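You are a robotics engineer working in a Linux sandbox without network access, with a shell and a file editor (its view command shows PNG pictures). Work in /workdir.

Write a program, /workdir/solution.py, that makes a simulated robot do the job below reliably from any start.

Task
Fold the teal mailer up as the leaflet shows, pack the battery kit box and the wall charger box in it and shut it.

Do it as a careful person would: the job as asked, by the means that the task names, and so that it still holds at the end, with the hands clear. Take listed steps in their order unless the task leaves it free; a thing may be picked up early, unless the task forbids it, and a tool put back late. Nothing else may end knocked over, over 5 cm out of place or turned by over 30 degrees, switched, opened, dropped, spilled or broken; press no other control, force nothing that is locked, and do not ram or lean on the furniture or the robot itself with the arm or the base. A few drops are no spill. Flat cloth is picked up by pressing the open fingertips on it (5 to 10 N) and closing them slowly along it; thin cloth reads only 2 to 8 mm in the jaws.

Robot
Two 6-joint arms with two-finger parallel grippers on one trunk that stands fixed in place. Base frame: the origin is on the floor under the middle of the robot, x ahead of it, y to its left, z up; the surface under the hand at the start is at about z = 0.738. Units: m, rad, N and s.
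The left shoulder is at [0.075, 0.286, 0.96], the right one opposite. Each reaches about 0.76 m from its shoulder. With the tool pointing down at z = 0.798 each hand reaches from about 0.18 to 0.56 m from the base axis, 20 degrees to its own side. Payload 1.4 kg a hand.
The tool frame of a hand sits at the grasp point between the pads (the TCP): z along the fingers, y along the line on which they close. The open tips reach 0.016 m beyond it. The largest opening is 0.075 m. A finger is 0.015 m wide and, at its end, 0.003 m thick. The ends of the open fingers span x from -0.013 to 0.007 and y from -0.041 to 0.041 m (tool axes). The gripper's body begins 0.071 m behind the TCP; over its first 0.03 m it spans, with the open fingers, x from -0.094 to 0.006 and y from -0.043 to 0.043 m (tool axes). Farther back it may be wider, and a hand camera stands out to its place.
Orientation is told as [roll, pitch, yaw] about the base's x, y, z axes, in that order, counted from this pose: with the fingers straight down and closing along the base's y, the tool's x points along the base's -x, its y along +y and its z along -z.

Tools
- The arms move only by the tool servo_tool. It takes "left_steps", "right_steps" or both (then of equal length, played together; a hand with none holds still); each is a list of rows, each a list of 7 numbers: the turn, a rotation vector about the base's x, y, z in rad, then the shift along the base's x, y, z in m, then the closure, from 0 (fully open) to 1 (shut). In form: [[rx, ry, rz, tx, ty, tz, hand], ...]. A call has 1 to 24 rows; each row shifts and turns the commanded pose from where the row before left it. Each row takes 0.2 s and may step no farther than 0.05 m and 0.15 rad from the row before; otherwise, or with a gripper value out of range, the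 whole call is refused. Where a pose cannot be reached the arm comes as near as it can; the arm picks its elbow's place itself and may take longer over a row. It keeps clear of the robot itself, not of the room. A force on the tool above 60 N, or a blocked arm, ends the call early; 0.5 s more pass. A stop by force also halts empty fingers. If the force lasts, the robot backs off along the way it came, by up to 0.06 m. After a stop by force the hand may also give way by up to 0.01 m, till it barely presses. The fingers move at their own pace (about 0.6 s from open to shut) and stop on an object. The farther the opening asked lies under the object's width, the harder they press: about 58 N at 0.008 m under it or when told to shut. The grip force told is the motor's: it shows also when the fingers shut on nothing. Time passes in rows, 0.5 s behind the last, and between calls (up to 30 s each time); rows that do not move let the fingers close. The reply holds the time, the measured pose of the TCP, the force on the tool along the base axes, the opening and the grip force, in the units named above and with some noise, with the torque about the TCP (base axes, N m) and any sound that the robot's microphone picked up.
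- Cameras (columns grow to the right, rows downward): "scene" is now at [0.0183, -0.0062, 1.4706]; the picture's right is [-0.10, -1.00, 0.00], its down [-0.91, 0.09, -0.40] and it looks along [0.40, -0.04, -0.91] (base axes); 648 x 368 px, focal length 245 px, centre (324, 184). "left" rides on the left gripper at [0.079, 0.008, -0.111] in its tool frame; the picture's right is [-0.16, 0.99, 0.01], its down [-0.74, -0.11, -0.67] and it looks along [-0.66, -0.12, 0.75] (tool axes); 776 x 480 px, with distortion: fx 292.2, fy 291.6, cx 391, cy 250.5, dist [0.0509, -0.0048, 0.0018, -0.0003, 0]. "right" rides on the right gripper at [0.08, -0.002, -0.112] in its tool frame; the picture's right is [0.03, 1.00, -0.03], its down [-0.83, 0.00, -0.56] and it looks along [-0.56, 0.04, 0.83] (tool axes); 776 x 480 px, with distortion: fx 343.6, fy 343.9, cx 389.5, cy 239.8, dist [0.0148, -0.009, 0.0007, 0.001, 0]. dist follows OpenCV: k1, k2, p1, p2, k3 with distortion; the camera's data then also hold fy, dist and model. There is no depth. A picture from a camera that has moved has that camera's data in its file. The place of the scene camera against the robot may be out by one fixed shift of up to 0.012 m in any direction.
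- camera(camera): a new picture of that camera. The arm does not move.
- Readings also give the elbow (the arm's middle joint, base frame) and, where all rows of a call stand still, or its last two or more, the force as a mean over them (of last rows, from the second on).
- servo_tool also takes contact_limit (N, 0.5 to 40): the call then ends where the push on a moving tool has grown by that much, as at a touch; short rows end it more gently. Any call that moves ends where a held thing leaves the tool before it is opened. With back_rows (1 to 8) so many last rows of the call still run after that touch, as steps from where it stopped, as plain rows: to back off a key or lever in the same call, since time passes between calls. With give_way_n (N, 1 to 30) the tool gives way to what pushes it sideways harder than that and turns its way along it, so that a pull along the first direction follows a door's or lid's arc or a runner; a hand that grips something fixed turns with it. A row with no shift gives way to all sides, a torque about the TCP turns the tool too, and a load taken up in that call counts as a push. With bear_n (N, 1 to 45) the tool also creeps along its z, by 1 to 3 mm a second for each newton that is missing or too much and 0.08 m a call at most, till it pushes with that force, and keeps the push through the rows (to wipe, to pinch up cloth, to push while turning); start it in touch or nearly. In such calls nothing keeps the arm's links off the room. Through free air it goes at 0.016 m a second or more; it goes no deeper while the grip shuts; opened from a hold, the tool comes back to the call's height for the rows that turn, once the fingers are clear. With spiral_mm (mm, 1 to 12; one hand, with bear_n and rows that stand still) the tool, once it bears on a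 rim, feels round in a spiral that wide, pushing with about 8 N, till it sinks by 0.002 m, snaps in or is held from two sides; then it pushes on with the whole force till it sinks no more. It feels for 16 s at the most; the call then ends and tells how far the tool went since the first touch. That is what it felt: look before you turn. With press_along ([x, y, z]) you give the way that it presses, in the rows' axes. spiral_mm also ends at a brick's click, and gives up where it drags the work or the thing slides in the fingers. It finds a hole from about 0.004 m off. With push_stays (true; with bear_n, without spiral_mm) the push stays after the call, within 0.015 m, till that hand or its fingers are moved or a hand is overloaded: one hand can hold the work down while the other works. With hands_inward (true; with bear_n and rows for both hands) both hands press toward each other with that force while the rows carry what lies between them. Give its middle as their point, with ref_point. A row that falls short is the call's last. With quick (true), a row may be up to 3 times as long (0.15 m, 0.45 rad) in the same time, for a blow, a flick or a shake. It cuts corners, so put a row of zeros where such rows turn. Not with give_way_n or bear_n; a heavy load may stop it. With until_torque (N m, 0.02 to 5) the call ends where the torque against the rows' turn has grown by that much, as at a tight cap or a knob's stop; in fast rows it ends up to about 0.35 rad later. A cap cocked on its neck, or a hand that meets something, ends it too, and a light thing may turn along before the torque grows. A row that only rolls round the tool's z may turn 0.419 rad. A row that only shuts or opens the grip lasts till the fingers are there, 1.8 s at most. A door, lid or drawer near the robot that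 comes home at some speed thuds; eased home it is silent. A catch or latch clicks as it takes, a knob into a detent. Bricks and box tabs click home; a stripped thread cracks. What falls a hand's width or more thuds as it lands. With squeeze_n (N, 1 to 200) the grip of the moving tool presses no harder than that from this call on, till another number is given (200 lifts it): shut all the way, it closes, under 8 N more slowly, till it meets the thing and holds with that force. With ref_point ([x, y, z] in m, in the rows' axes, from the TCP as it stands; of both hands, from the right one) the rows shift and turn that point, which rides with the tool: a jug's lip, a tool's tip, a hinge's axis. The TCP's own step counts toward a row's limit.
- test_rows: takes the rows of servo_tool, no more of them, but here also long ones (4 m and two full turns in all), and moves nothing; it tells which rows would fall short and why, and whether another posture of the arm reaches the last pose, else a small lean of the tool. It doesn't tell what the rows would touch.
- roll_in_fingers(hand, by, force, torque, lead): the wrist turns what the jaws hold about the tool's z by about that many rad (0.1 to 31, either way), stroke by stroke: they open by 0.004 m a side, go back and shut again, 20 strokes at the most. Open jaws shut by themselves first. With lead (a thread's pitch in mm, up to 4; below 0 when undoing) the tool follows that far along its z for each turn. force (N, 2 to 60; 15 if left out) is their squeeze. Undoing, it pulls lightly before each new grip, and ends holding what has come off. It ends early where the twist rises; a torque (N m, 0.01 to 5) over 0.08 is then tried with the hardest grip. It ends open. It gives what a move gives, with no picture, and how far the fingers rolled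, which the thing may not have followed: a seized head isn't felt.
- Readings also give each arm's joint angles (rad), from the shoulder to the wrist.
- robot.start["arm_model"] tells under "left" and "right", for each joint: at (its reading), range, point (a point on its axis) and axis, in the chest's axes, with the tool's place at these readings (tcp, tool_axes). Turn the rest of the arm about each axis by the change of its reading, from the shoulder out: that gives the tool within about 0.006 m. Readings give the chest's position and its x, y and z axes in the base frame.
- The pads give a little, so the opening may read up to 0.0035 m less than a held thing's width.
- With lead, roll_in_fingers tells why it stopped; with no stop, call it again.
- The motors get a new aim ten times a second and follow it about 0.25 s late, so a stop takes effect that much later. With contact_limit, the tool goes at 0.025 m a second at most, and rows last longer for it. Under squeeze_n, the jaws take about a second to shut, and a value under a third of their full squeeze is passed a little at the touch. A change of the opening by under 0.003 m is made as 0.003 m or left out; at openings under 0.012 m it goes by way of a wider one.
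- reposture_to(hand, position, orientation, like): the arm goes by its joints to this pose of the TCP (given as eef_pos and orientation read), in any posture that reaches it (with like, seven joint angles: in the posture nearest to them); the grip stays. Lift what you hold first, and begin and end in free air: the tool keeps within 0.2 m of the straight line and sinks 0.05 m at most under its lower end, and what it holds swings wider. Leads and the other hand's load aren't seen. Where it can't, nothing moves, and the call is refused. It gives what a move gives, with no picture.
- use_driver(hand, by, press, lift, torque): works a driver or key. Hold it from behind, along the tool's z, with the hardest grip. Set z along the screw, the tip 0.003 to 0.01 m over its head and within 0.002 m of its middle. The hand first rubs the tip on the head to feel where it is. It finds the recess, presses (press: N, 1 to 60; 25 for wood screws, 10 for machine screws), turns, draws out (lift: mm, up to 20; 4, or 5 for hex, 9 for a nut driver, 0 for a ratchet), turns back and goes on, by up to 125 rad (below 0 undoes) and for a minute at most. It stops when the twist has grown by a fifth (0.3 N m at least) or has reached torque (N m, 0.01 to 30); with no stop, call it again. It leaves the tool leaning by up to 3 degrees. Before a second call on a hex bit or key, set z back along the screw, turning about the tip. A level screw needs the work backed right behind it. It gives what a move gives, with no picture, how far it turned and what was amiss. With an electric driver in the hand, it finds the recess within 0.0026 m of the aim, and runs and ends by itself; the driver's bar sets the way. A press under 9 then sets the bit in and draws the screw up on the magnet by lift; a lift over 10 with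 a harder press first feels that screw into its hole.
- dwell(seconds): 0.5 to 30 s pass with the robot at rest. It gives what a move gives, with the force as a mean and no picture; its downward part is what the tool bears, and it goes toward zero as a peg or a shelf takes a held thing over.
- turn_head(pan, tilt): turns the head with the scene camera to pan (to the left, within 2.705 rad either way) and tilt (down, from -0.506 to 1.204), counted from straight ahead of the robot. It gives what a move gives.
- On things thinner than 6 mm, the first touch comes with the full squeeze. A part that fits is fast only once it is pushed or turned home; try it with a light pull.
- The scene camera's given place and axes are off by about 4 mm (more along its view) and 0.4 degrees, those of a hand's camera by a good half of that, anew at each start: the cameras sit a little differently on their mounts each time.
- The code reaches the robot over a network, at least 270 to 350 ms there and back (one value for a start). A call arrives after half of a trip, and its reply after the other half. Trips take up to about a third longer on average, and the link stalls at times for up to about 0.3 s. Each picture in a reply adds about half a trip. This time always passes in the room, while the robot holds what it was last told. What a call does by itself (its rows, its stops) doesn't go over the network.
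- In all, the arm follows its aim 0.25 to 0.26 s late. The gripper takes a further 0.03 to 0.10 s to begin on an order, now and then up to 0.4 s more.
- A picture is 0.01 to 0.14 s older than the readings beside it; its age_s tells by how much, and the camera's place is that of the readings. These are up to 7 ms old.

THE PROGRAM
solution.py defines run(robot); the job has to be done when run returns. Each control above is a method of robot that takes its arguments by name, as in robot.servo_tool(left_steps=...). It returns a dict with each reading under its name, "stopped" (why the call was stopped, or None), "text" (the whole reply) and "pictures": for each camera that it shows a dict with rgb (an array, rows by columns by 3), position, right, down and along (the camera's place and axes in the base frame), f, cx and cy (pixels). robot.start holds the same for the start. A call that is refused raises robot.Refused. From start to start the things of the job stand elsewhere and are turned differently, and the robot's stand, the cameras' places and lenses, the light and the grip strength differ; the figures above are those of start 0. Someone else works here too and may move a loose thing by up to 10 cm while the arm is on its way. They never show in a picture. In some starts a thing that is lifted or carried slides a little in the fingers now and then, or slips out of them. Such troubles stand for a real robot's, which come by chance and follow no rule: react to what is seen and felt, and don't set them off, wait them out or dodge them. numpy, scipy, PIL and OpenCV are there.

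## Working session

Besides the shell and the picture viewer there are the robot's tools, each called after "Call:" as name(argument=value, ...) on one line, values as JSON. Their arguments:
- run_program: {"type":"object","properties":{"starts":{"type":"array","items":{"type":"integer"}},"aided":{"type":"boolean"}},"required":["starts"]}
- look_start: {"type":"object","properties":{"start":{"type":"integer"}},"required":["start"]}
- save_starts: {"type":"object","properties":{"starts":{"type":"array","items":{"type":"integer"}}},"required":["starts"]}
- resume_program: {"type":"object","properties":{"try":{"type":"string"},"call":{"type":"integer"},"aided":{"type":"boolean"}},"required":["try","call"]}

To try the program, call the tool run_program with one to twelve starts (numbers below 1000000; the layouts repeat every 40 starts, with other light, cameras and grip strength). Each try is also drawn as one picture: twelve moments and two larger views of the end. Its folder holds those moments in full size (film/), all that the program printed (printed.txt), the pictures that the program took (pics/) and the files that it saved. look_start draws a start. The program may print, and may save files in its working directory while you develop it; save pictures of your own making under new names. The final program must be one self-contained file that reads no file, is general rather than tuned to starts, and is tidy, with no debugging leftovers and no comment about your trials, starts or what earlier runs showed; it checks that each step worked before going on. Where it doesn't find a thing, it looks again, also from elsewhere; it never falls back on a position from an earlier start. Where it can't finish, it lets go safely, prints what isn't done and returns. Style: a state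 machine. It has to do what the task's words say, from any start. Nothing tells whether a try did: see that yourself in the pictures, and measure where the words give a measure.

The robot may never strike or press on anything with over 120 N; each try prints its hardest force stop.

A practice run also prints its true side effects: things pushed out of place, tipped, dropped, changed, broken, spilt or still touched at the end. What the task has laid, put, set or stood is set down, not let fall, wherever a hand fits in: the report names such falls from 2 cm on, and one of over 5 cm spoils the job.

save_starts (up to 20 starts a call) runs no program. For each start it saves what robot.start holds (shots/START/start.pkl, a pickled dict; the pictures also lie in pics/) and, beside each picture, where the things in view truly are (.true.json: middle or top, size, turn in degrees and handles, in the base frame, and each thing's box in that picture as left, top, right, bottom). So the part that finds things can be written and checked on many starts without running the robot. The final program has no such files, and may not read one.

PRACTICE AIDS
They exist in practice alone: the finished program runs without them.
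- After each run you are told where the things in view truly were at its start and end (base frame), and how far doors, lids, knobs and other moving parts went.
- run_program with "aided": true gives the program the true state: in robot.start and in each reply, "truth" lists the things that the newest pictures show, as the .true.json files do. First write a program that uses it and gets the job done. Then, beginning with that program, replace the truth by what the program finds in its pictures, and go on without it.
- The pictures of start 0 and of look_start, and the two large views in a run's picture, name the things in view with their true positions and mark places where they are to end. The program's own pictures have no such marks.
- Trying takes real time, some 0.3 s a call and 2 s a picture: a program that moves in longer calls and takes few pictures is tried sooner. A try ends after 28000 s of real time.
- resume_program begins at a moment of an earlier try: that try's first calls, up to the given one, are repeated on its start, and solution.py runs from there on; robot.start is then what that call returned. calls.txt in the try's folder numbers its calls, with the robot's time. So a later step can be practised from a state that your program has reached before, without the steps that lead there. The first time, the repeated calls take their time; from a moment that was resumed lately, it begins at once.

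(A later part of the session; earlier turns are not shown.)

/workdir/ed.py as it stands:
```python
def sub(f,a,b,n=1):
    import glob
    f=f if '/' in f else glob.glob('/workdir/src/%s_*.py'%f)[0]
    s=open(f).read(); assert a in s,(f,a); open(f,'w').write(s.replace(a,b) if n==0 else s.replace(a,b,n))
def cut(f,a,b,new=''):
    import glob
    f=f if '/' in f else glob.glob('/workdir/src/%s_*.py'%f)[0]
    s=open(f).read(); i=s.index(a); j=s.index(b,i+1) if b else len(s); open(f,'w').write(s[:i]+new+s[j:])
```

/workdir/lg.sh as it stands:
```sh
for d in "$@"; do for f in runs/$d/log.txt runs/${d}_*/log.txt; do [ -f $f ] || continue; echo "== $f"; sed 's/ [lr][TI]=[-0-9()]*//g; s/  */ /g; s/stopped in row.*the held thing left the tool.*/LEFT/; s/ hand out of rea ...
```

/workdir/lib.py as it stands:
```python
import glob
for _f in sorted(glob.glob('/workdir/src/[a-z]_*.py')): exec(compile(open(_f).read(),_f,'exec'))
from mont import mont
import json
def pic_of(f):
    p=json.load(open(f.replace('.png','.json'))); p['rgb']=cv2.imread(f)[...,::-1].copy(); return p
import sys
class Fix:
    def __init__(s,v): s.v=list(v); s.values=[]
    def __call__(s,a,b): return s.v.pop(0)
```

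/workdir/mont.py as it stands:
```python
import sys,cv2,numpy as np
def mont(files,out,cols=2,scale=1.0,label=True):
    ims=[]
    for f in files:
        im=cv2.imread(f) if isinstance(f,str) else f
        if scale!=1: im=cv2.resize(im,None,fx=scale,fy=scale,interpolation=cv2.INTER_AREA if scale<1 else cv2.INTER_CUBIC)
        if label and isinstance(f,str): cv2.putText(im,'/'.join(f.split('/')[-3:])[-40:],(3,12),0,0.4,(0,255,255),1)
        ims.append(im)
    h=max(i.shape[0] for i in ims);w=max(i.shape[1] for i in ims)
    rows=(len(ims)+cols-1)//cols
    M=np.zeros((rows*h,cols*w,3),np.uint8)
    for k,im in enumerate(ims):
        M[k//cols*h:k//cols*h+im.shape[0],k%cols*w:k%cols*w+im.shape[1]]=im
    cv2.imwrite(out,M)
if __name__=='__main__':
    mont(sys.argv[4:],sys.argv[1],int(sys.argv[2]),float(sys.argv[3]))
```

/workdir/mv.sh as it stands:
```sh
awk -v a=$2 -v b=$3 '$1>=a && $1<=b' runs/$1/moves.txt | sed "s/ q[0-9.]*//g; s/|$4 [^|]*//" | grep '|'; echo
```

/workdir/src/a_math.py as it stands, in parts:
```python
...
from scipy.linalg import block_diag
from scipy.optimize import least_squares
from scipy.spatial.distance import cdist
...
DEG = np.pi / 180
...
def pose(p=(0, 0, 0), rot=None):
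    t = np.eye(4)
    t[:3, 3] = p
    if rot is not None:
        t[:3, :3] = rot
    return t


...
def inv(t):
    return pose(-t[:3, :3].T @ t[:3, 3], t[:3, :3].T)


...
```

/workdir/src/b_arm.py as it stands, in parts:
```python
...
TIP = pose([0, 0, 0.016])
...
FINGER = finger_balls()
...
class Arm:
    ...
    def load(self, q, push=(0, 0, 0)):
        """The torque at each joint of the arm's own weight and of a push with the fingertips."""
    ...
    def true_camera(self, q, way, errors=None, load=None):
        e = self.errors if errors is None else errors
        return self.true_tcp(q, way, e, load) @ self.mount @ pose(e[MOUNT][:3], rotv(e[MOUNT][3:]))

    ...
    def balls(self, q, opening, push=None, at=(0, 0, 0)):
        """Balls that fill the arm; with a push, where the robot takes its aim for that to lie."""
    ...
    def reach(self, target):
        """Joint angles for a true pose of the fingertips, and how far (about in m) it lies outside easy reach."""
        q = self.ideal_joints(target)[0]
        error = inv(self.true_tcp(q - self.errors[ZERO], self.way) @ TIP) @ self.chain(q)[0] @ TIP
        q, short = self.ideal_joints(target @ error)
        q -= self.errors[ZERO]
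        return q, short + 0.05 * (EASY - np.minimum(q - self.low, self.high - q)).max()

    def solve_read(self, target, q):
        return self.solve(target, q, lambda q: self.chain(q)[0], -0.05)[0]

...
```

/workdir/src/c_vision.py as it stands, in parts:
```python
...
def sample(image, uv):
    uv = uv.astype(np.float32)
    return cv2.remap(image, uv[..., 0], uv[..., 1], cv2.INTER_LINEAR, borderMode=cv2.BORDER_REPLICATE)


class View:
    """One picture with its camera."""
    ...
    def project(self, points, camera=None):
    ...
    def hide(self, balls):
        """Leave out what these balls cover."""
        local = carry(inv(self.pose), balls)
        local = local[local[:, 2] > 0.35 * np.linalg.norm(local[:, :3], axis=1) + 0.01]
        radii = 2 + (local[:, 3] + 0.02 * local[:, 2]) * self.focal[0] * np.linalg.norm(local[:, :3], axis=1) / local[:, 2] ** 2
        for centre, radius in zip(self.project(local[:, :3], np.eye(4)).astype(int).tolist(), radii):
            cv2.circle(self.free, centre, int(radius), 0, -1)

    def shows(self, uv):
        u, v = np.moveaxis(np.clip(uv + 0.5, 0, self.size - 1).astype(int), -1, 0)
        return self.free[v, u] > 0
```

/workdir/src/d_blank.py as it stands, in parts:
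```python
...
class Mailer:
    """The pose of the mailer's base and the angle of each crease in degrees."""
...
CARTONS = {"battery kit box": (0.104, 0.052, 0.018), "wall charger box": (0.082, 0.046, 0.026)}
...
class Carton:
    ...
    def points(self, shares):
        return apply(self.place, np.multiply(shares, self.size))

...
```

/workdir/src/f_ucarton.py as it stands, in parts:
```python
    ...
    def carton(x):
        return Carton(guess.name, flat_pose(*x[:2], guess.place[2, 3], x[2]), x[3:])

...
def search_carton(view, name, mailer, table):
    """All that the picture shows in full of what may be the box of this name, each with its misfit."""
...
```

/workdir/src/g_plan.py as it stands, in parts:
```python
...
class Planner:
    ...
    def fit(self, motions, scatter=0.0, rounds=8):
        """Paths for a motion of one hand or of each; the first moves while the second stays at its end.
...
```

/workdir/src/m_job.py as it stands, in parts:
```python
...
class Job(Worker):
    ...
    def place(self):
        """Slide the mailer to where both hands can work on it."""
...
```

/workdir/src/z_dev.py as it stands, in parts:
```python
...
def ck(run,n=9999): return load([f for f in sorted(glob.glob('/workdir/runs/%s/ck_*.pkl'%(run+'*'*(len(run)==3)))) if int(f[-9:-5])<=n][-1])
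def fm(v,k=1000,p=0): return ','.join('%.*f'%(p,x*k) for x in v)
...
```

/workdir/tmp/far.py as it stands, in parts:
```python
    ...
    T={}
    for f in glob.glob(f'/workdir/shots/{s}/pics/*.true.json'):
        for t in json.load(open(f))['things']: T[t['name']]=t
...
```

```bash
cd /workdir && sh lg.sh 161_start80 | head -24 | cut -c1-150; sed -n '/def slide_mailer/,/def fits/p' src/m_job.py; cat src/f_ucarton.py
```

```text
== runs/161_start80/log.txt

 box b 346,-144 96 
 box w 279,-266 -31 
!! clear: the wall charger box has been moved > 0.86 F=4
 box w 218,-251 -31 was 279,-266 -31 > 0.83 rFE=-11
85 PLAN drag l[-35,-11] r[66,15] > 0.93 @365,215/-20.9
103 PLAN drag l[30,5] r[76,-12] > 0.91 @365,205/25.8
 box b 237,28 120 was 220,20 -60
154 PLAN shift_carton r[54]R8@4 T9@4 D40@2
!! clear: there is no room for a motion > 0.95 > 0.93 rFE=-0
206 PLAN lift_front r[61,109,16] l[106,58,76,8,11] > 0.93 tilt8.3 B=8
224 PLAN raise_front r[62,71,21,-18,-20] l[106,70,94,8,16] > 0.94 @370,203/27.3 F=41 B=24
241 PLAN drag r[42,15,67]
 [247] LEFT
!! place: the fingers have caught something > 0.96 @355,164/-4.5 tilt21.0 > 0.92 tilt20.8
267 PLAN hold_base r[6,5,71,25,-15] > 0.91 @350,163/-4.4
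276 PLAN drag l[62,-3,84] > 0.90 @370,148/1.0
294 PLAN raise_back r[197,132,10,23,66,182,121,9,-8,68] l[4,-1,59,25,-24] > 0.96 B=43
306 PLAN drag l[40,1,70] > 0.90 @433,57/-2.9 B=36
324 PLAN drag l[45,15,62] > 0.92 @411,63/-1.1
339 PLAN crease_back r[188,124,9,25,73,27,16,65,134,82,-7,-7,28] l[0,200,86,35] > 0.92 B=70 lid=8 lBE=-2(-8)
354 PLAN crease_back r[186,120,14,17,66,22,10,65,132,82,5,0,39]M3@6 l[1,200,86,36] > 0.93 B=88 lBE=-16 rBE=-16
373 PLAN crease_front l[-35,90,20,-23,-20] r[0,200,85,35] > 0.86 F=84 lFE=-7(-11) rFE=-15(-11)
    def slide_mailer(self, spot):
        m = self.mailer.lying()
        move = spot - spot_of(m)
        way = sliding_way(m, self.table, spot_of(m) + move / max(1, abs(move[2]) / (50 * DEG)))
        if m.angles["lid"] > 25 and self.filled:
            holds = [dict.fromkeys(HANDS, hold_rim)]
        elif any(map(m.latched, HANDS)):
            holds = [{hand: hold_wall} for hand in filter(m.latched, HANDS)]
        elif m.angles["front"] > 25:
            holds = [{hand: hold_front} for hand in HANDS]
        else:
            holds = [dict.fromkeys(HANDS, partial(hold_corner, diagonal)) for diagonal in (1, -1)]
        paths = self.begin(*({hand: partial(drag, hold, way) for hand, hold in choice.items()} for choice in holds))
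        self.passed += way
        self.rig.move(parts(paths, 1, 2))
        self.rig.settle([path.hand for path in paths], 0.002, 2)
        self.rig.move(parts(paths, 2, 4))
        self.rig.slide(parts(paths, 4, -4))
        self.rig.move(parts(paths, -4, None))
        self.observe(way[-1])

    def reach_carton(self, hand, name, motion):
        """Bring the hand over a box and look at it from there; gives the path for where the box truly lies."""
        for _ in range(3):
            guess = self.things[name]
            path, = self.plan({hand: partial(motion, guess)}, tries=1)
            self.approach([path])
            found, misfit = fit_carton(self.rig.look(hand), guess, self.mailer)
            if misfit > 0.55:
                break
            self.things[name] = found = found.facing(guess.heading)
            if np.linalg.norm((spot_of(found) - spot_of(guess))[:2]) < 0.012 and np.cos(found.heading - guess.heading) > 0.98:
                return self.plan({hand: partial(motion, found)}, tries=1)[0]
        raise Moved(f"the {name} has been moved")

    def fits(self, hand, carton, goal, packing):


# ---------------------------------------------------------------- finding the two boxes

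def tint(view, name):
    """How much of a box's own colour, green or orange, each pixel has."""
    r, g, b = np.moveaxis(view.image, 2, 0)
    return np.maximum(g - np.maximum(r, b) if "battery" in name else np.minimum(r - g, 3 * (g - b)), 0)


SQUARE = np.array([(-0.5, -0.5), (0.5, -0.5), (0.5, 0.5), (-0.5, 0.5)])
COLOURED_TOP = [(x, max(y, -0.08), 1) for x, y in SQUARE]
WHITE_TOP = [(x, min(y, -0.08), 1) for x, y in SQUARE]
FLANKS = [[(*a, 0), (*b, 0), (*b, 1), (*a, 1)] for a, b in zip(SQUARE, np.roll(SQUARE, -1, 0))]


def fit_carton(view, guess, mailer):
    """Fit a box, coloured but for a white strip along its top, to the picture. Gives it and the share left unexplained."""
    frame = view.project(replace(guess, size=guess.size + [0.05, 0.05, 0]).points(FLANKS)).reshape(-1, 2)
    low, high = np.clip([frame.min(0), frame.max(0)], 0, view.size - 1)
    stride = max(1, np.sqrt(np.prod(high - low) / 2500))
    uv = np.stack(np.meshgrid(*map(np.arange, low, high + 1, [stride] * 2)), -1).reshape(-1, 2)
    spots = view.on_level(uv, guess.place[2, 3] + guess.size[2])
    uv = uv[view.shows(uv) & (mailer.hits(view.pose[:3, 3], spots).min(0) > 0)]
    if len(uv) < 100:
        return guess, 1.0
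    colour, light = (sample(image, uv[None])[0] for image in (tint(view, guess.name), view.light))
    strong = colour > 0.22 * (light + 20)
    if strong.sum() < 25:
        return guess, 1.0
    level = np.percentile(colour[strong], 60)
    colour = np.clip((colour / level - 0.1) / 0.75, 0, 1)
    bright = np.clip((light / np.percentile(light, 60) - 1.04) / 0.15, 0, 1) * (1 - colour)

    def carton(x):
        return Carton(guess.name, flat_pose(*x[:2], guess.place[2, 3], x[2]), x[3:])

    def misfit(x):
        corners = view.project(carton(x).points([COLOURED_TOP, WHITE_TOP, *FLANKS]))
        inward = unit(np.roll(corners, -1, 1) - corners)[..., ::-1] * [1, -1]
        facing = dot(inward[:, 0], corners[:, 2] - corners[:, 0]) > 0
        inside = np.clip(0.5 + (inward @ uv.T - dot(inward, corners)[..., None]) / (1.5 + 0.7 * stride), 0, 1)
        top, white, *flanks = np.maximum(inside[:, :2] + inside[:, 2:] - 1, 0).prod(1) * facing[:, None]
        flank = sum(flanks)
        shade = np.clip(flank @ (colour - top) / (flank @ flank + 1), 0.2, 1)
        return np.r_[colour - top - shade * flank, 0.5 * (bright - white * (white @ bright) / (white @ white + 1)),
                     (x[3:] / guess.size - 1) / [0.05, 0.05, 0.03]]

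    starts = [np.r_[guess.points([0, y, 0])[:2], guess.heading + turn, guess.size]
              for y, turn in ((0, 0), (-0.2, 0), (0, np.pi), (0.2, np.pi))]
    best = min((least_squares(misfit, x, x_scale=[1, 1, 20, 1, 1, 1], ftol=1e-3, max_nfev=25) for x in starts),
               key=lambda fit: fit.cost)
    return carton(best.x), (best.fun[:len(uv)] ** 2).sum() / (colour @ colour)


def search_carton(view, name, mailer, table):
    """All that the picture shows in full of what may be the box of this name, each with its misfit."""
    size = np.array(CARTONS[name])
    mask = (tint(view, name) > 0.22 * (view.light + 20)).astype(np.uint8) * view.free
    found = []
    for blob in cv2.findContours(cv2.morphologyEx(mask, cv2.MORPH_CLOSE, np.ones((5, 5))), cv2.RETR_EXTERNAL,
                                 cv2.CHAIN_APPROX_SIMPLE)[0]:
        (x, y), sides, turn = cv2.minAreaRect(view.on_level(blob, table + size[2])[:, :2].astype(np.float32))
        steep = unit(view.pose[:3, 3] - [x, y, table])[2] > 0.57
        if steep and 0.25 < np.prod(sides) / np.prod(size[:2]) < 2.5 and 0.1 < x < 0.85 and abs(y) < 0.7:
            guess = Carton(name, flat_pose(x, y, table, (turn + 90 * (sides[0] < sides[1])) * DEG), size)
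            carton, misfit = fit_carton(view, guess, mailer)
            misfit += 2 * (np.log(carton.size / size) ** 2).sum()
            top = carton.points([(x, y, 1) for x in np.linspace(-0.5, 0.5, 5) for y in (-0.5, 0, 0.5)])
            shown = view.shows(view.project(top)) & (mailer.hits(view.pose[:3, 3], top).min(0) > 0)
            if misfit < 0.4 and shown.mean() > 0.7:
                found.append((misfit + 1 - shown.mean(), carton))
    return found
```

```bash
cd /workdir && cat src/i_room.py; sed -n '/^def shift_carton/,/^def twist_wing/p' src/h_folds.py | head -60; ls runs/161_start80/pics | grep png | tail -24 | tr '\n' ' '
```

```text
# ---------------------------------------------------------------- where things should lie

WORK_PLACE = np.array([0.425, 0.07, 0.0])
FLAT_PLACE = np.array([0.402, 0.11, 4 * DEG])
WORK_LEEWAY = np.array([0.012, 0.07, 5 * DEG])


def laid_out(points, spots):
    """The points, given in a thing's own frame, for each of its spots (x, y, heading)."""
    x, y, heading = np.asarray(spots).T[..., None]
    u, v, z = np.asarray(points).T
    return np.stack(np.broadcast_arrays(x + u * np.cos(heading) - v * np.sin(heading),
                                        y + u * np.sin(heading) + v * np.cos(heading), z), -1)


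def spot_of(thing):
    return np.r_[thing.place[:2, 3], thing.heading]


def all_spots(xs, ys, headings):
    return np.stack(np.meshgrid(xs, ys, np.multiply(headings, DEG)), -1).reshape(-1, 3)


def outline_points(m):
    panel, point = (column[(EDGES[3] > 0) & EDGES[4]][::3] for column in EDGES[:2])
    return np.einsum("nij,nj->ni", m.stack[panel, :3, :3], point) + m.stack[panel, :3, 3]


def awkwardness(m, table, spots):
    """How badly the mailer would lie at each spot for the next folds."""
    def lack(points, wanted):
        return np.maximum(wanted - table.gaps(laid_out(points, spots)).min(1), 0)

    cost = (((spots - (FLAT_PLACE if m.flat else WORK_PLACE)) / WORK_LEEWAY) ** 2).sum(1)
    if m.flat:
        # The front edge needs room for the hand and gives no hold where it is flush with the table's rim.
        # Nothing may swing up under the robot's deck.
        edge = laid_out([(-0.135, 0.05, 0), (-0.135, -0.05, 0)], spots)
        rim = sample(table.rim, on_grid(edge))
        room = np.minimum(edge[..., 0].max(1) - 0.212, np.maximum(rim - 0.032, np.minimum(-rim, -0.005)).min(1))
        room = np.minimum(room, laid_out(outline_points(Mailer(np.eye(4))), spots)[..., 0].min(1) - DECK[1, 0] - 0.008)
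        cost = np.sqrt(cost) + (np.maximum(-room, 0) / 0.004) ** 2 + (np.maximum(np.abs(spots[:, 1]) - 0.22, 0) / 0.02) ** 2
    elif all(map(m.latched, HANDS)):
        # Either hand has to reach all of the inside.
        cost += (np.maximum(np.abs(spots[:, 1]) - 0.075, 0) / 0.012) ** 2
    else:
        beside = [(u, side * v, table.z + z) for side in (1, -1) for u in (-0.02, 0.05) for v, z in ((0.28, 0), (0.33, 0.005))]
        cost += np.minimum(lack(beside, 0) / 0.005, 2) ** 2
    corners = laid_out([(u, v, 0) for u, v in ((-0.05, 0.1), (-0.05, -0.1), (0, 0.15), (0, -0.15))], spots)
    overhang = np.maximum(-sample(table.rim, on_grid(corners)).min(1), 0)
    across = laid_out([(0, v, 0) for v in np.arange(-0.25, 0.25, 0.01)], spots)
    uneven = sample(table.plain, on_grid(across)).min(1) < 0.005
    snags = sum(weight * np.exp(-(((spots - snag) / [0.025, 0.04, 0.15]) ** 2).sum(1)) for snag, weight in table.snags[m.flat].items())
    return cost + (lack(outline_points(m.at(0, 0, 0)), table.margin) / 0.004) ** 2 + (overhang / 0.005) ** 2 + uneven + snags


def best_spot(m, table):
    spots = all_spots(np.arange(0.305, 0.45, 0.01), np.arange(-0.2, 0.3, 0.015), range(-48, 49, 4))
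    return spots[awkwardness(m, table, spots).argmin()]


def sliding_way(m, table, goal):
    """Poses of the mailer from here to the goal, drawn back towards the robot where it would meet something."""
    start, points = spot_of(m), outline_points(m.at(0, 0, 0))
    way = [m]
    for spot in np.linspace(start, goal, 3 + int(np.linalg.norm((goal - start) * [1, 1, 0.25]) / 0.05))[1:-1]:
        nearer = spot - np.outer(np.arange(0, 0.06, 0.005), EX)
        room = np.minimum(table.gaps(laid_out(points, nearer)).min(1), table.margin)
        way.append(m.at(*nearer[(room + 0.2 * nearer[:, 0]).argmax()]))
    return way + [m.at(*goal)]


def working_zone(m, table, spot):
    """For each cell, how far it lies outside the room that the mailer and the hands will need."""
    way = sliding_way(m, table, spot)
    raised = way[-1].bent({wall: max(m.angles[wall], 42) for wall in ("front", "back")})
    way += sliding_way(raised, table, best_spot(raised, table))
    beside = [way[-1].point("base", x, side * y) for x, y in ((-170, 200), (-70, 390), (100, 390), (300, 260)) for side in (1, -1)]
    return distance_to(np.any([hull(beside)] + [hull(outline_points(now)) for now in way], 0)) - 0.01


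def footprint(carton, margin=0.0):
    return [(x * carton.size[0], y * (carton.size[1] + 2 * margin), 0) for x in (-0.5, 0, 0.5) for y in (-0.5, 0, 0.5)]


def taken(mailer, cartons):
    """For each cell, how far it lies from the mailer and the boxes."""
    return distance_to(np.any([hull(apply(mailer.frames[name], PANELS[name].corners)) for name in NAMES]
                              + [hull(apply(carton.place, footprint(carton))) for carton in cartons], 0))


def crowding(carton, spots, distance, margin=0.0):
    """How far a box at each spot would reach into what a map of distances stands for."""
    return np.maximum(-sample(distance, on_grid(laid_out(footprint(carton, margin), spots))).min(1), 0)


def stretch(hand, spots):
    """How far a box at each spot lies beyond where the hand grips it with ease."""
    x, y = (spots[:, :2] - SHOULDER[hand]).T
    return np.hypot(x, y) - 0.46 - 0.1 * np.cos(spots[:, 2] - np.arctan2(y, x)) ** 2


def parking_spots(carton, hand, table, zone, others):
    """Places for a box outside the working zone, the best first."""
    spots = all_spots(np.arange(0.22, 0.62, 0.02), SIDE[hand] * np.arange(-0.1, 0.7, 0.02), range(-90, 91, 30))
    x, y = (spots[:, :2] - SHOULDER[hand]).T
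    cost = (crowding(carton, spots, zone) / 0.01 + crowding(carton, spots, np.minimum(table.plain - 0.003, others - 0.02), 0.015) / 0.002
            + np.maximum(stretch(hand, spots), 0) / 0.01 + np.abs(np.hypot(x, y) - 0.36) / 0.1
            + np.linalg.norm(spots[:, :2] - WORK_PLACE[:2], axis=1) / 0.15 + np.maximum(0.3 - spots[:, 0], 0) / 0.04)
    chosen = []
    for _ in range(25):
        chosen.append(spots[cost.argmin()])
        cost[np.abs((spots - chosen[-1]) * [1, 1, 0.1]).max(1) < 0.045] = np.inf
    return [flat_pose(x, y, table.z, heading) for x, y, heading in chosen]


def far_side(carton, hand):
    """The one of a box's four sides that faces away from the arm, in its own axes."""
    return max((EX, -EX, EY, -EY), key=lambda side: (carton.place[:2, :3] @ side) @ unit(carton.place[:2, 3] - SHOULDER[hand])
               + 0.25 * abs(side[1]))


def nearer_spot(carton, hand, table, others):
    """A place that a box can be drawn to by its far side, and where it can be gripped."""
    moves = all_spots(np.arange(-0.2, 0.05, 0.01), np.arange(-0.2, 0.21, 0.01), range(-45, 46, 15))
    length, start, room = np.hypot(*moves.T[:2]), spot_of(carton), np.minimum(table.plain, others - 0.008)
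    askew = 1 + dot(laid_out([far_side(carton, hand)], np.outer(start[2] + moves[:, 2] / 2, EZ))[:, 0, :2], unit(moves[:, :2]))
    cost = (np.maximum(stretch(hand, start + moves), 0) / 0.01 + length / 0.1 + np.abs(moves[:, 2]) * 0.3 / (length + 0.01)
            + sum(crowding(carton, start + u * moves, room) for u in (0.2, 0.4, 0.6, 0.8, 1)) / 0.008 + 10 * (length < 0.03)
            + (askew / 0.08) ** 2)
    x, y, heading = start + moves[cost.argmin()]
    return flat_pose(x, y, table.z, heading)
def shift_carton(m, goal, packing, carton, pick, hand):
    """Go down beside a box, and later down to its goal. The hand heads along their x; to pack, it leans back from the lid."""
    tilt, height = pick(33, 7) if packing else pick(15, 40), 0.09 if m.contains(goal[:3, 3]) else 0.035
    low = max(0.005 + 0.005 * np.sin(abs(tilt) * DEG), carton.size[2] - 0.017)
    hold = pose([0.006 * np.tan(tilt * DEG) - 0.003, 0, low], attitude(0, tilt))
    around = Stop(carton.place @ hold, WIDE, mailer=m, touch=(carton.name, "table"), speed=0.06)
    there = replace(around, pose=goal @ hold, opening=carton.size[1] / MM + 8, touch=(*CARTONS, *NAMES, "table"))
    return [around.shifted(0.05 * EZ), around.shifted(0.032 * EZ, exact=True), replace(around, exact=True),
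            there.shifted(height * EZ), there]


def nudge_carton(m, goal, carton, pick, hand):
    """With shut fingers, push a box that lies too near the robot's deck for a grip away from it."""
    way = unit(goal[:3, 3] - carton.place[:3, 3])
    behind = 0.008 * EZ - way / (2 * np.abs(way @ carton.place[:3, :3]) / (carton.size + 0.016)).max()
    turn = attitude(-SIDE[hand] * pick(80, 60), pick(15, 30), -SIDE[hand] * pick(25, 25))
    first, last = (Stop(pose(place[:3, 3] + behind, turn), mailer=m, touch=(carton.name, "table"), speed=0.05)
                   for place in (pose(-0.008 * way) @ carton.place, goal))
    return [first.shifted(0.06 * EZ + 0.02 * way), first.shifted(0.028 * EZ, exact=True), first, last,
            last.shifted(-0.006 * way), last.shifted(0.06 * EZ)]


def draw_carton(m, goal, carton, pick, hand):
    """Hook both fingertips over the far edge of a box that lies too far off for a grip, and draw it nearer."""
    far = far_side(carton, hand)
    hold = pose(carton.size * (far / 2 + EZ), attitude(np.arctan2(far[1], far[0]) / DEG, pick(32, 20))) @ pose([-0.006, 0, 0.011])
    opening, beyond = 0.5 * (carton.size[1::-1] @ np.abs(far[:2])) / MM, pose(0.007 * far)

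    def stop(u, off=np.eye(4), force=(0, 0, 0)):
        return Stop(blend(carton.place, goal, u) @ off @ hold, opening, force, m, (carton.name, "table"), speed=0.05)

    first, last, pull = stop(0, beyond), stop(1, beyond), unit(goal[:3, 3] - carton.place[:3, 3]) - EZ
    return [first.shifted(0.045 * EZ), first.shifted(0.02 * EZ, exact=True), replace(first, then="steady"),
            *(stop(u, force=pull) for u in (0, 0.5, 1)), last, last.shifted(0.045 * EZ)]
629_scene.png 630_right.png 635_left.png 637_left.png 639_left.png 644_left.png 645_right.png 646_scene.png 650_left.png 651_right.png 652_scene.png 654_scene.png 655_right.png 660_left.png 662_left.png 664_left.png 669_left.png 670_right.png 671_scene.png 675_left.png 676_right.png 677_scene.png 679_scene.png 680_right.png 
```

```bash
cd /workdir && P=runs/161_start80/pics; ls $P | grep png | sed -n '20,50p' | tr '\n' ' '; python3 mont.py tmp/m.png 3 0.66 $P/003_scene.png $P/654_scene.png $P/655_right.png $P/660_left.png $P/662_left.png $P/664_left.png; grep -v "^   \[" runs/161_start80/log.txt | head -12 | cut -c1-120; sh mv.sh 161_start80 39 86 x | cut -c1-100
```

```text
049_right.png 055_right.png 062_left.png 063_right.png 064_scene.png 069_left.png 070_right.png 071_scene.png 073_scene.png 074_right.png 079_right.png 093_scene.png 104_scene.png 105_right.png 109_scene.png 124_left.png 125_right.png 126_scene.png 129_scene.png 145_left.png 146_right.png 147_scene.png 151_right.png 166_scene.png 178_scene.png 179_right.png 182_right.png 188_left.png 189_right.png 190_scene.png 194_left.png   box b 346,-144 96 
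  box w 279,-266 -31 
cal [0.4 0.2 0.2 0.4 0.4 0.3 0.4 0.2] [0.3 0.1 0.3 0.7 0.2 0.3 0.3 0.1]
In state clear: the wall charger box has been moved
 49 saw 0.86   F=4 0s
  box w 218,-251 -31 was 279,-266 -31
 55 saw 0.83   rFE=-11 0s
85 PLAN drag l[-35,-11] r[66,15]  2s
 103 saw 0.93 @365,215/-20.9  1s
103 PLAN drag l[30,5] r[76,-12]  3s
 122 saw 0.91 @365,205/25.8  0s
  box b 237,28 120 was 220,20 -60
44 |l -259,304,312 e-0.1,1.6,-0.0 F0,-3,-2 p0,0,0 w0.0
46 |r 162,-350,178 e2.4,2.0,-1.5 F1,-1,-1 p0,0,0 w74.9
63 |r 157,-216,37 e-1.6,-3.1,0.3 F0,0,2 p0,0,0 w74.9
65 |r 157,-213,4 e-1.2,-0.3,-0.5 F0,-0,1 p0,0,0 w74.9
70 |r 160,-211,56 e1.9,1.7,0.9 F1,0,-1 p0,0,0 w48.6
75 |r 146,-291,16 e-2.9,-5.9,-0.4 F-0,1,0 p0,0,0 w48.6
78 |r 149,-284,5 e0.1,0.8,1.3 F1,-1,4 p0,0,0 w48.6
80 |r 153,-278,42 e4.1,6.8,2.2 F-0,-1,-2 p0,0,0 w58.5
```

View /workdir/tmp/m.png

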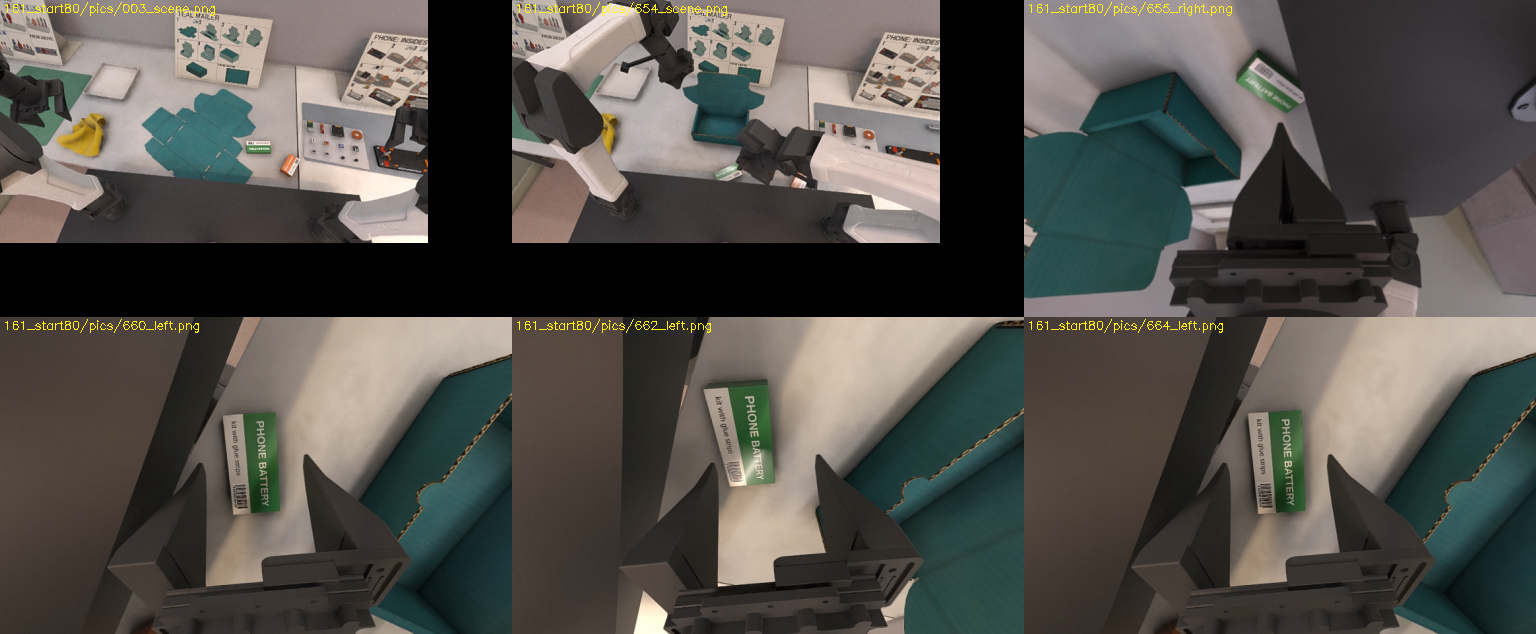

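```bash
cd /workdir && cat > tmp/k1.py <<'E'
from lib import *
import re
def ink(view,c,y0=-.46,y1=-.14):
    g=np.stack(np.meshgrid(np.linspace(-.44,.44,45),np.linspace(y0,y1,9),1),-1)[:,:,0]
    uv=view.project(c.points(g)); L=sample(view.light,uv); ok=view.shows(uv)
    d=np.abs(L-cv2.medianBlur(L.astype(np.uint8),15))/(L.mean()+20)
    return d[ok].mean() if ok.sum()>50 else np.nan
rows=[]
for f in sorted(glob.glob('shots/*/pics/*.png'))+sorted(glob.glob('shots/*/*.png')):
    try: T=json.load(open(f.replace('.png','.true.json')))
    except Exception: continue
    T=T if isinstance(T,list) else T.get('things',T)
    name=f.split('_')[-1][:-4]; v=View(name,pic_of(f))
    for t in T:
        if t['name'] in CARTONS:
            z=t['middle'][2]-CARTONS[t['name']][2]/2
            for mis,c in search_carton(v,t['name'],Mailer(pose([2,2,0.7])),z):
                if np.linalg.norm(c.place[:2,3]-t['middle'][:2])>.06: continue
                rows.append((name=='scene','b' in t['name'][:1],np.cos(c.heading-t['turn']*DEG) if 'turn' in t else np.cos(c.heading-t['turn_deg']*DEG),ink(v,c),ink(v,c,.56,.88)))
R=np.array(rows,float); np.set_printoptions(precision=3)
for s in (0,1):
  for b in (0,1):
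    r=R[(R[:,0]==s)&(R[:,1]==b)]; print(s,b,len(r),(r[:,2]>0).sum(),np.nanpercentile(r[:,3],[0,10,50,90]),np.nanpercentile(r[:,4],[10,50,90,100]),(r[:,3]<r[:,4]).sum())
E
ls shots | wc -l; ls shots/3 shots/3/pics | head -14; head -c 400 shots/3/pics/000_scene.true.json; python3 - < tmp/k1.py
```

```text
40
shots/3:
pics
start.pkl

shots/3/pics:
000_left.json
000_left.png
000_left.true.json
000_right.json
000_right.png
000_right.true.json
000_scene.json
000_scene.png
000_scene.true.json
{"time_s": 0.0, "things": [{"name": "teal mailer", "centre": [0.421, 0.124, 0.732], "size": [0.216, 0.133, 0.003], "yaw": -131.0, "tilt": 0, "foot_top_z": [0.731, 0.734], "box": [226, 188, 301, 247]}, {"name": "battery kit box", "centre": [0.324, -0.155, 0.739], "size": [0.11, 0.055, 0.017], "yaw": -22.0, "tilt": 0, "foot_top_z": [0.731, 0.748], "box": [341, 208, 362, 244]}, {"name": "teal mailer Traceback (most recent call last):
  File "<stdin>", line 16, in <module>
KeyError: 'middle'
```

```bash
cd /workdir && sed -i "s/t\['middle'\]/t['centre']/g; s/t\['turn_deg'\]/t['yaw']/" tmp/k1.py && python3 - < tmp/k1.py
```

```text
0 0 45 45 [0.044 0.069 0.084 0.098] [0.012 0.038 0.072 0.164] 5
0 1 51 51 [0.031 0.06  0.09  0.116] [0.007 0.032 0.096 0.253] 11
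1 0 39 39 [0.042 0.049 0.064 0.092] [0.008 0.03  0.172 0.247] 13
1 1 39 39 [0.033 0.054 0.074 0.1  ] [0.007 0.013 0.072 0.127] 6
```

```bash
cd /workdir && python3 - <<'E'
from ed import *
f='/workdir/src/f_ucarton.py'
sub(f,"def fit_carton(view","""def ink(view, carton):
    \"\"\"How clearly (up to 1) print shows where a box's white strip should be.\"\"\"
    strip = np.stack(np.meshgrid(np.linspace(-0.44, 0.44, 45), np.linspace(-0.42, -0.18, 7), 1), -1)[:, :, 0]
    light = sample(view.light, view.project(carton.points(strip)))
    return min(1, np.abs(light - median_filter(light, (1, 15))).mean() / (light.mean() + 20) / 0.04)


def fit_carton(view""")
sub(f,"key=lambda fit: fit.cost)","key=lambda fit: fit.cost / (0.05 + ink(view, carton(fit.x))))")
E
head -16 src/a_math.py; sed -i 's/^from scipy.optimize/from scipy.ndimage import median_filter\nfrom scipy.optimize/' src/a_math.py
cat > tmp/k2.py <<'E'
from lib import *
job=ck('161_start80',625); arm=job.arms['left']; c=job.things['battery kit box']
_ink=ink
def ink(v,c): r=_ink(v,c); print('   ',fm(c.place[:2,3]),'%.0f ink %.2f'%(c.heading/DEG,r),end=''); return r
_ls=least_squares
def least_squares(*a,**k): r=_ls(*a,**k); print(' c%.0f'%r.cost,end=''); return r
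for n in (660,662,664):
    v=View('left',pic_of('runs/161_start80/pics/%d_left.png'%n))
    q=arm.solve_read(v.pose@inv(arm.mount),arm.reach(v.pose@inv(arm.mount)@TIP)[0]); v.pose=arm.true_camera(q,arm.way*0); v.hide(arm.balls(q,75)[:2*len(FINGER)+25])
    f,mis=fit_carton(v,c,job.mailer); print('\n',fm(f.place[:2,3]),f.heading/DEG,mis)
E
python3 - < tmp/k2.py; sed -i 's/^def ink(view,c,y0/def ink0(view,c,y0/; s/ink(v,c,.56,.88)/ink(v,replace(c,place=c.place@pose([0,c.size[1],0])))/' tmp/k1.py; python3 - < tmp/k1.py
```

```text
import heapq
import re
from collections import Counter
from contextlib import contextmanager, suppress
from dataclasses import dataclass, replace
from functools import partial
from itertools import product

import cv2
import numpy as np
from scipy.linalg import block_diag
from scipy.optimize import least_squares
from scipy.spatial.distance import cdist
from scipy.spatial.transform import Rotation

HANDS = ("left", "right")

 215,17 -60.01312414823349 0.07040922538975425

 217,19 -59.364088155029414 0.20911709261090092

 215,18 -59.943066394135464 0.06714084942127865
0 0 45 45 [0.319 0.609 0.75  0.891] [0.093 0.26  0.726 1.   ] 7
0 1 51 48 [0.582 0.677 0.854 1.   ] [0.091 0.321 0.721 1.   ] 3
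1 0 39 38 [0.399 0.591 0.725 0.931] [0.063 0.225 0.521 0.651] 0
1 1 39 35 [0.539 0.662 0.799 1.   ] [0.083 0.16  0.724 1.   ] 3
```

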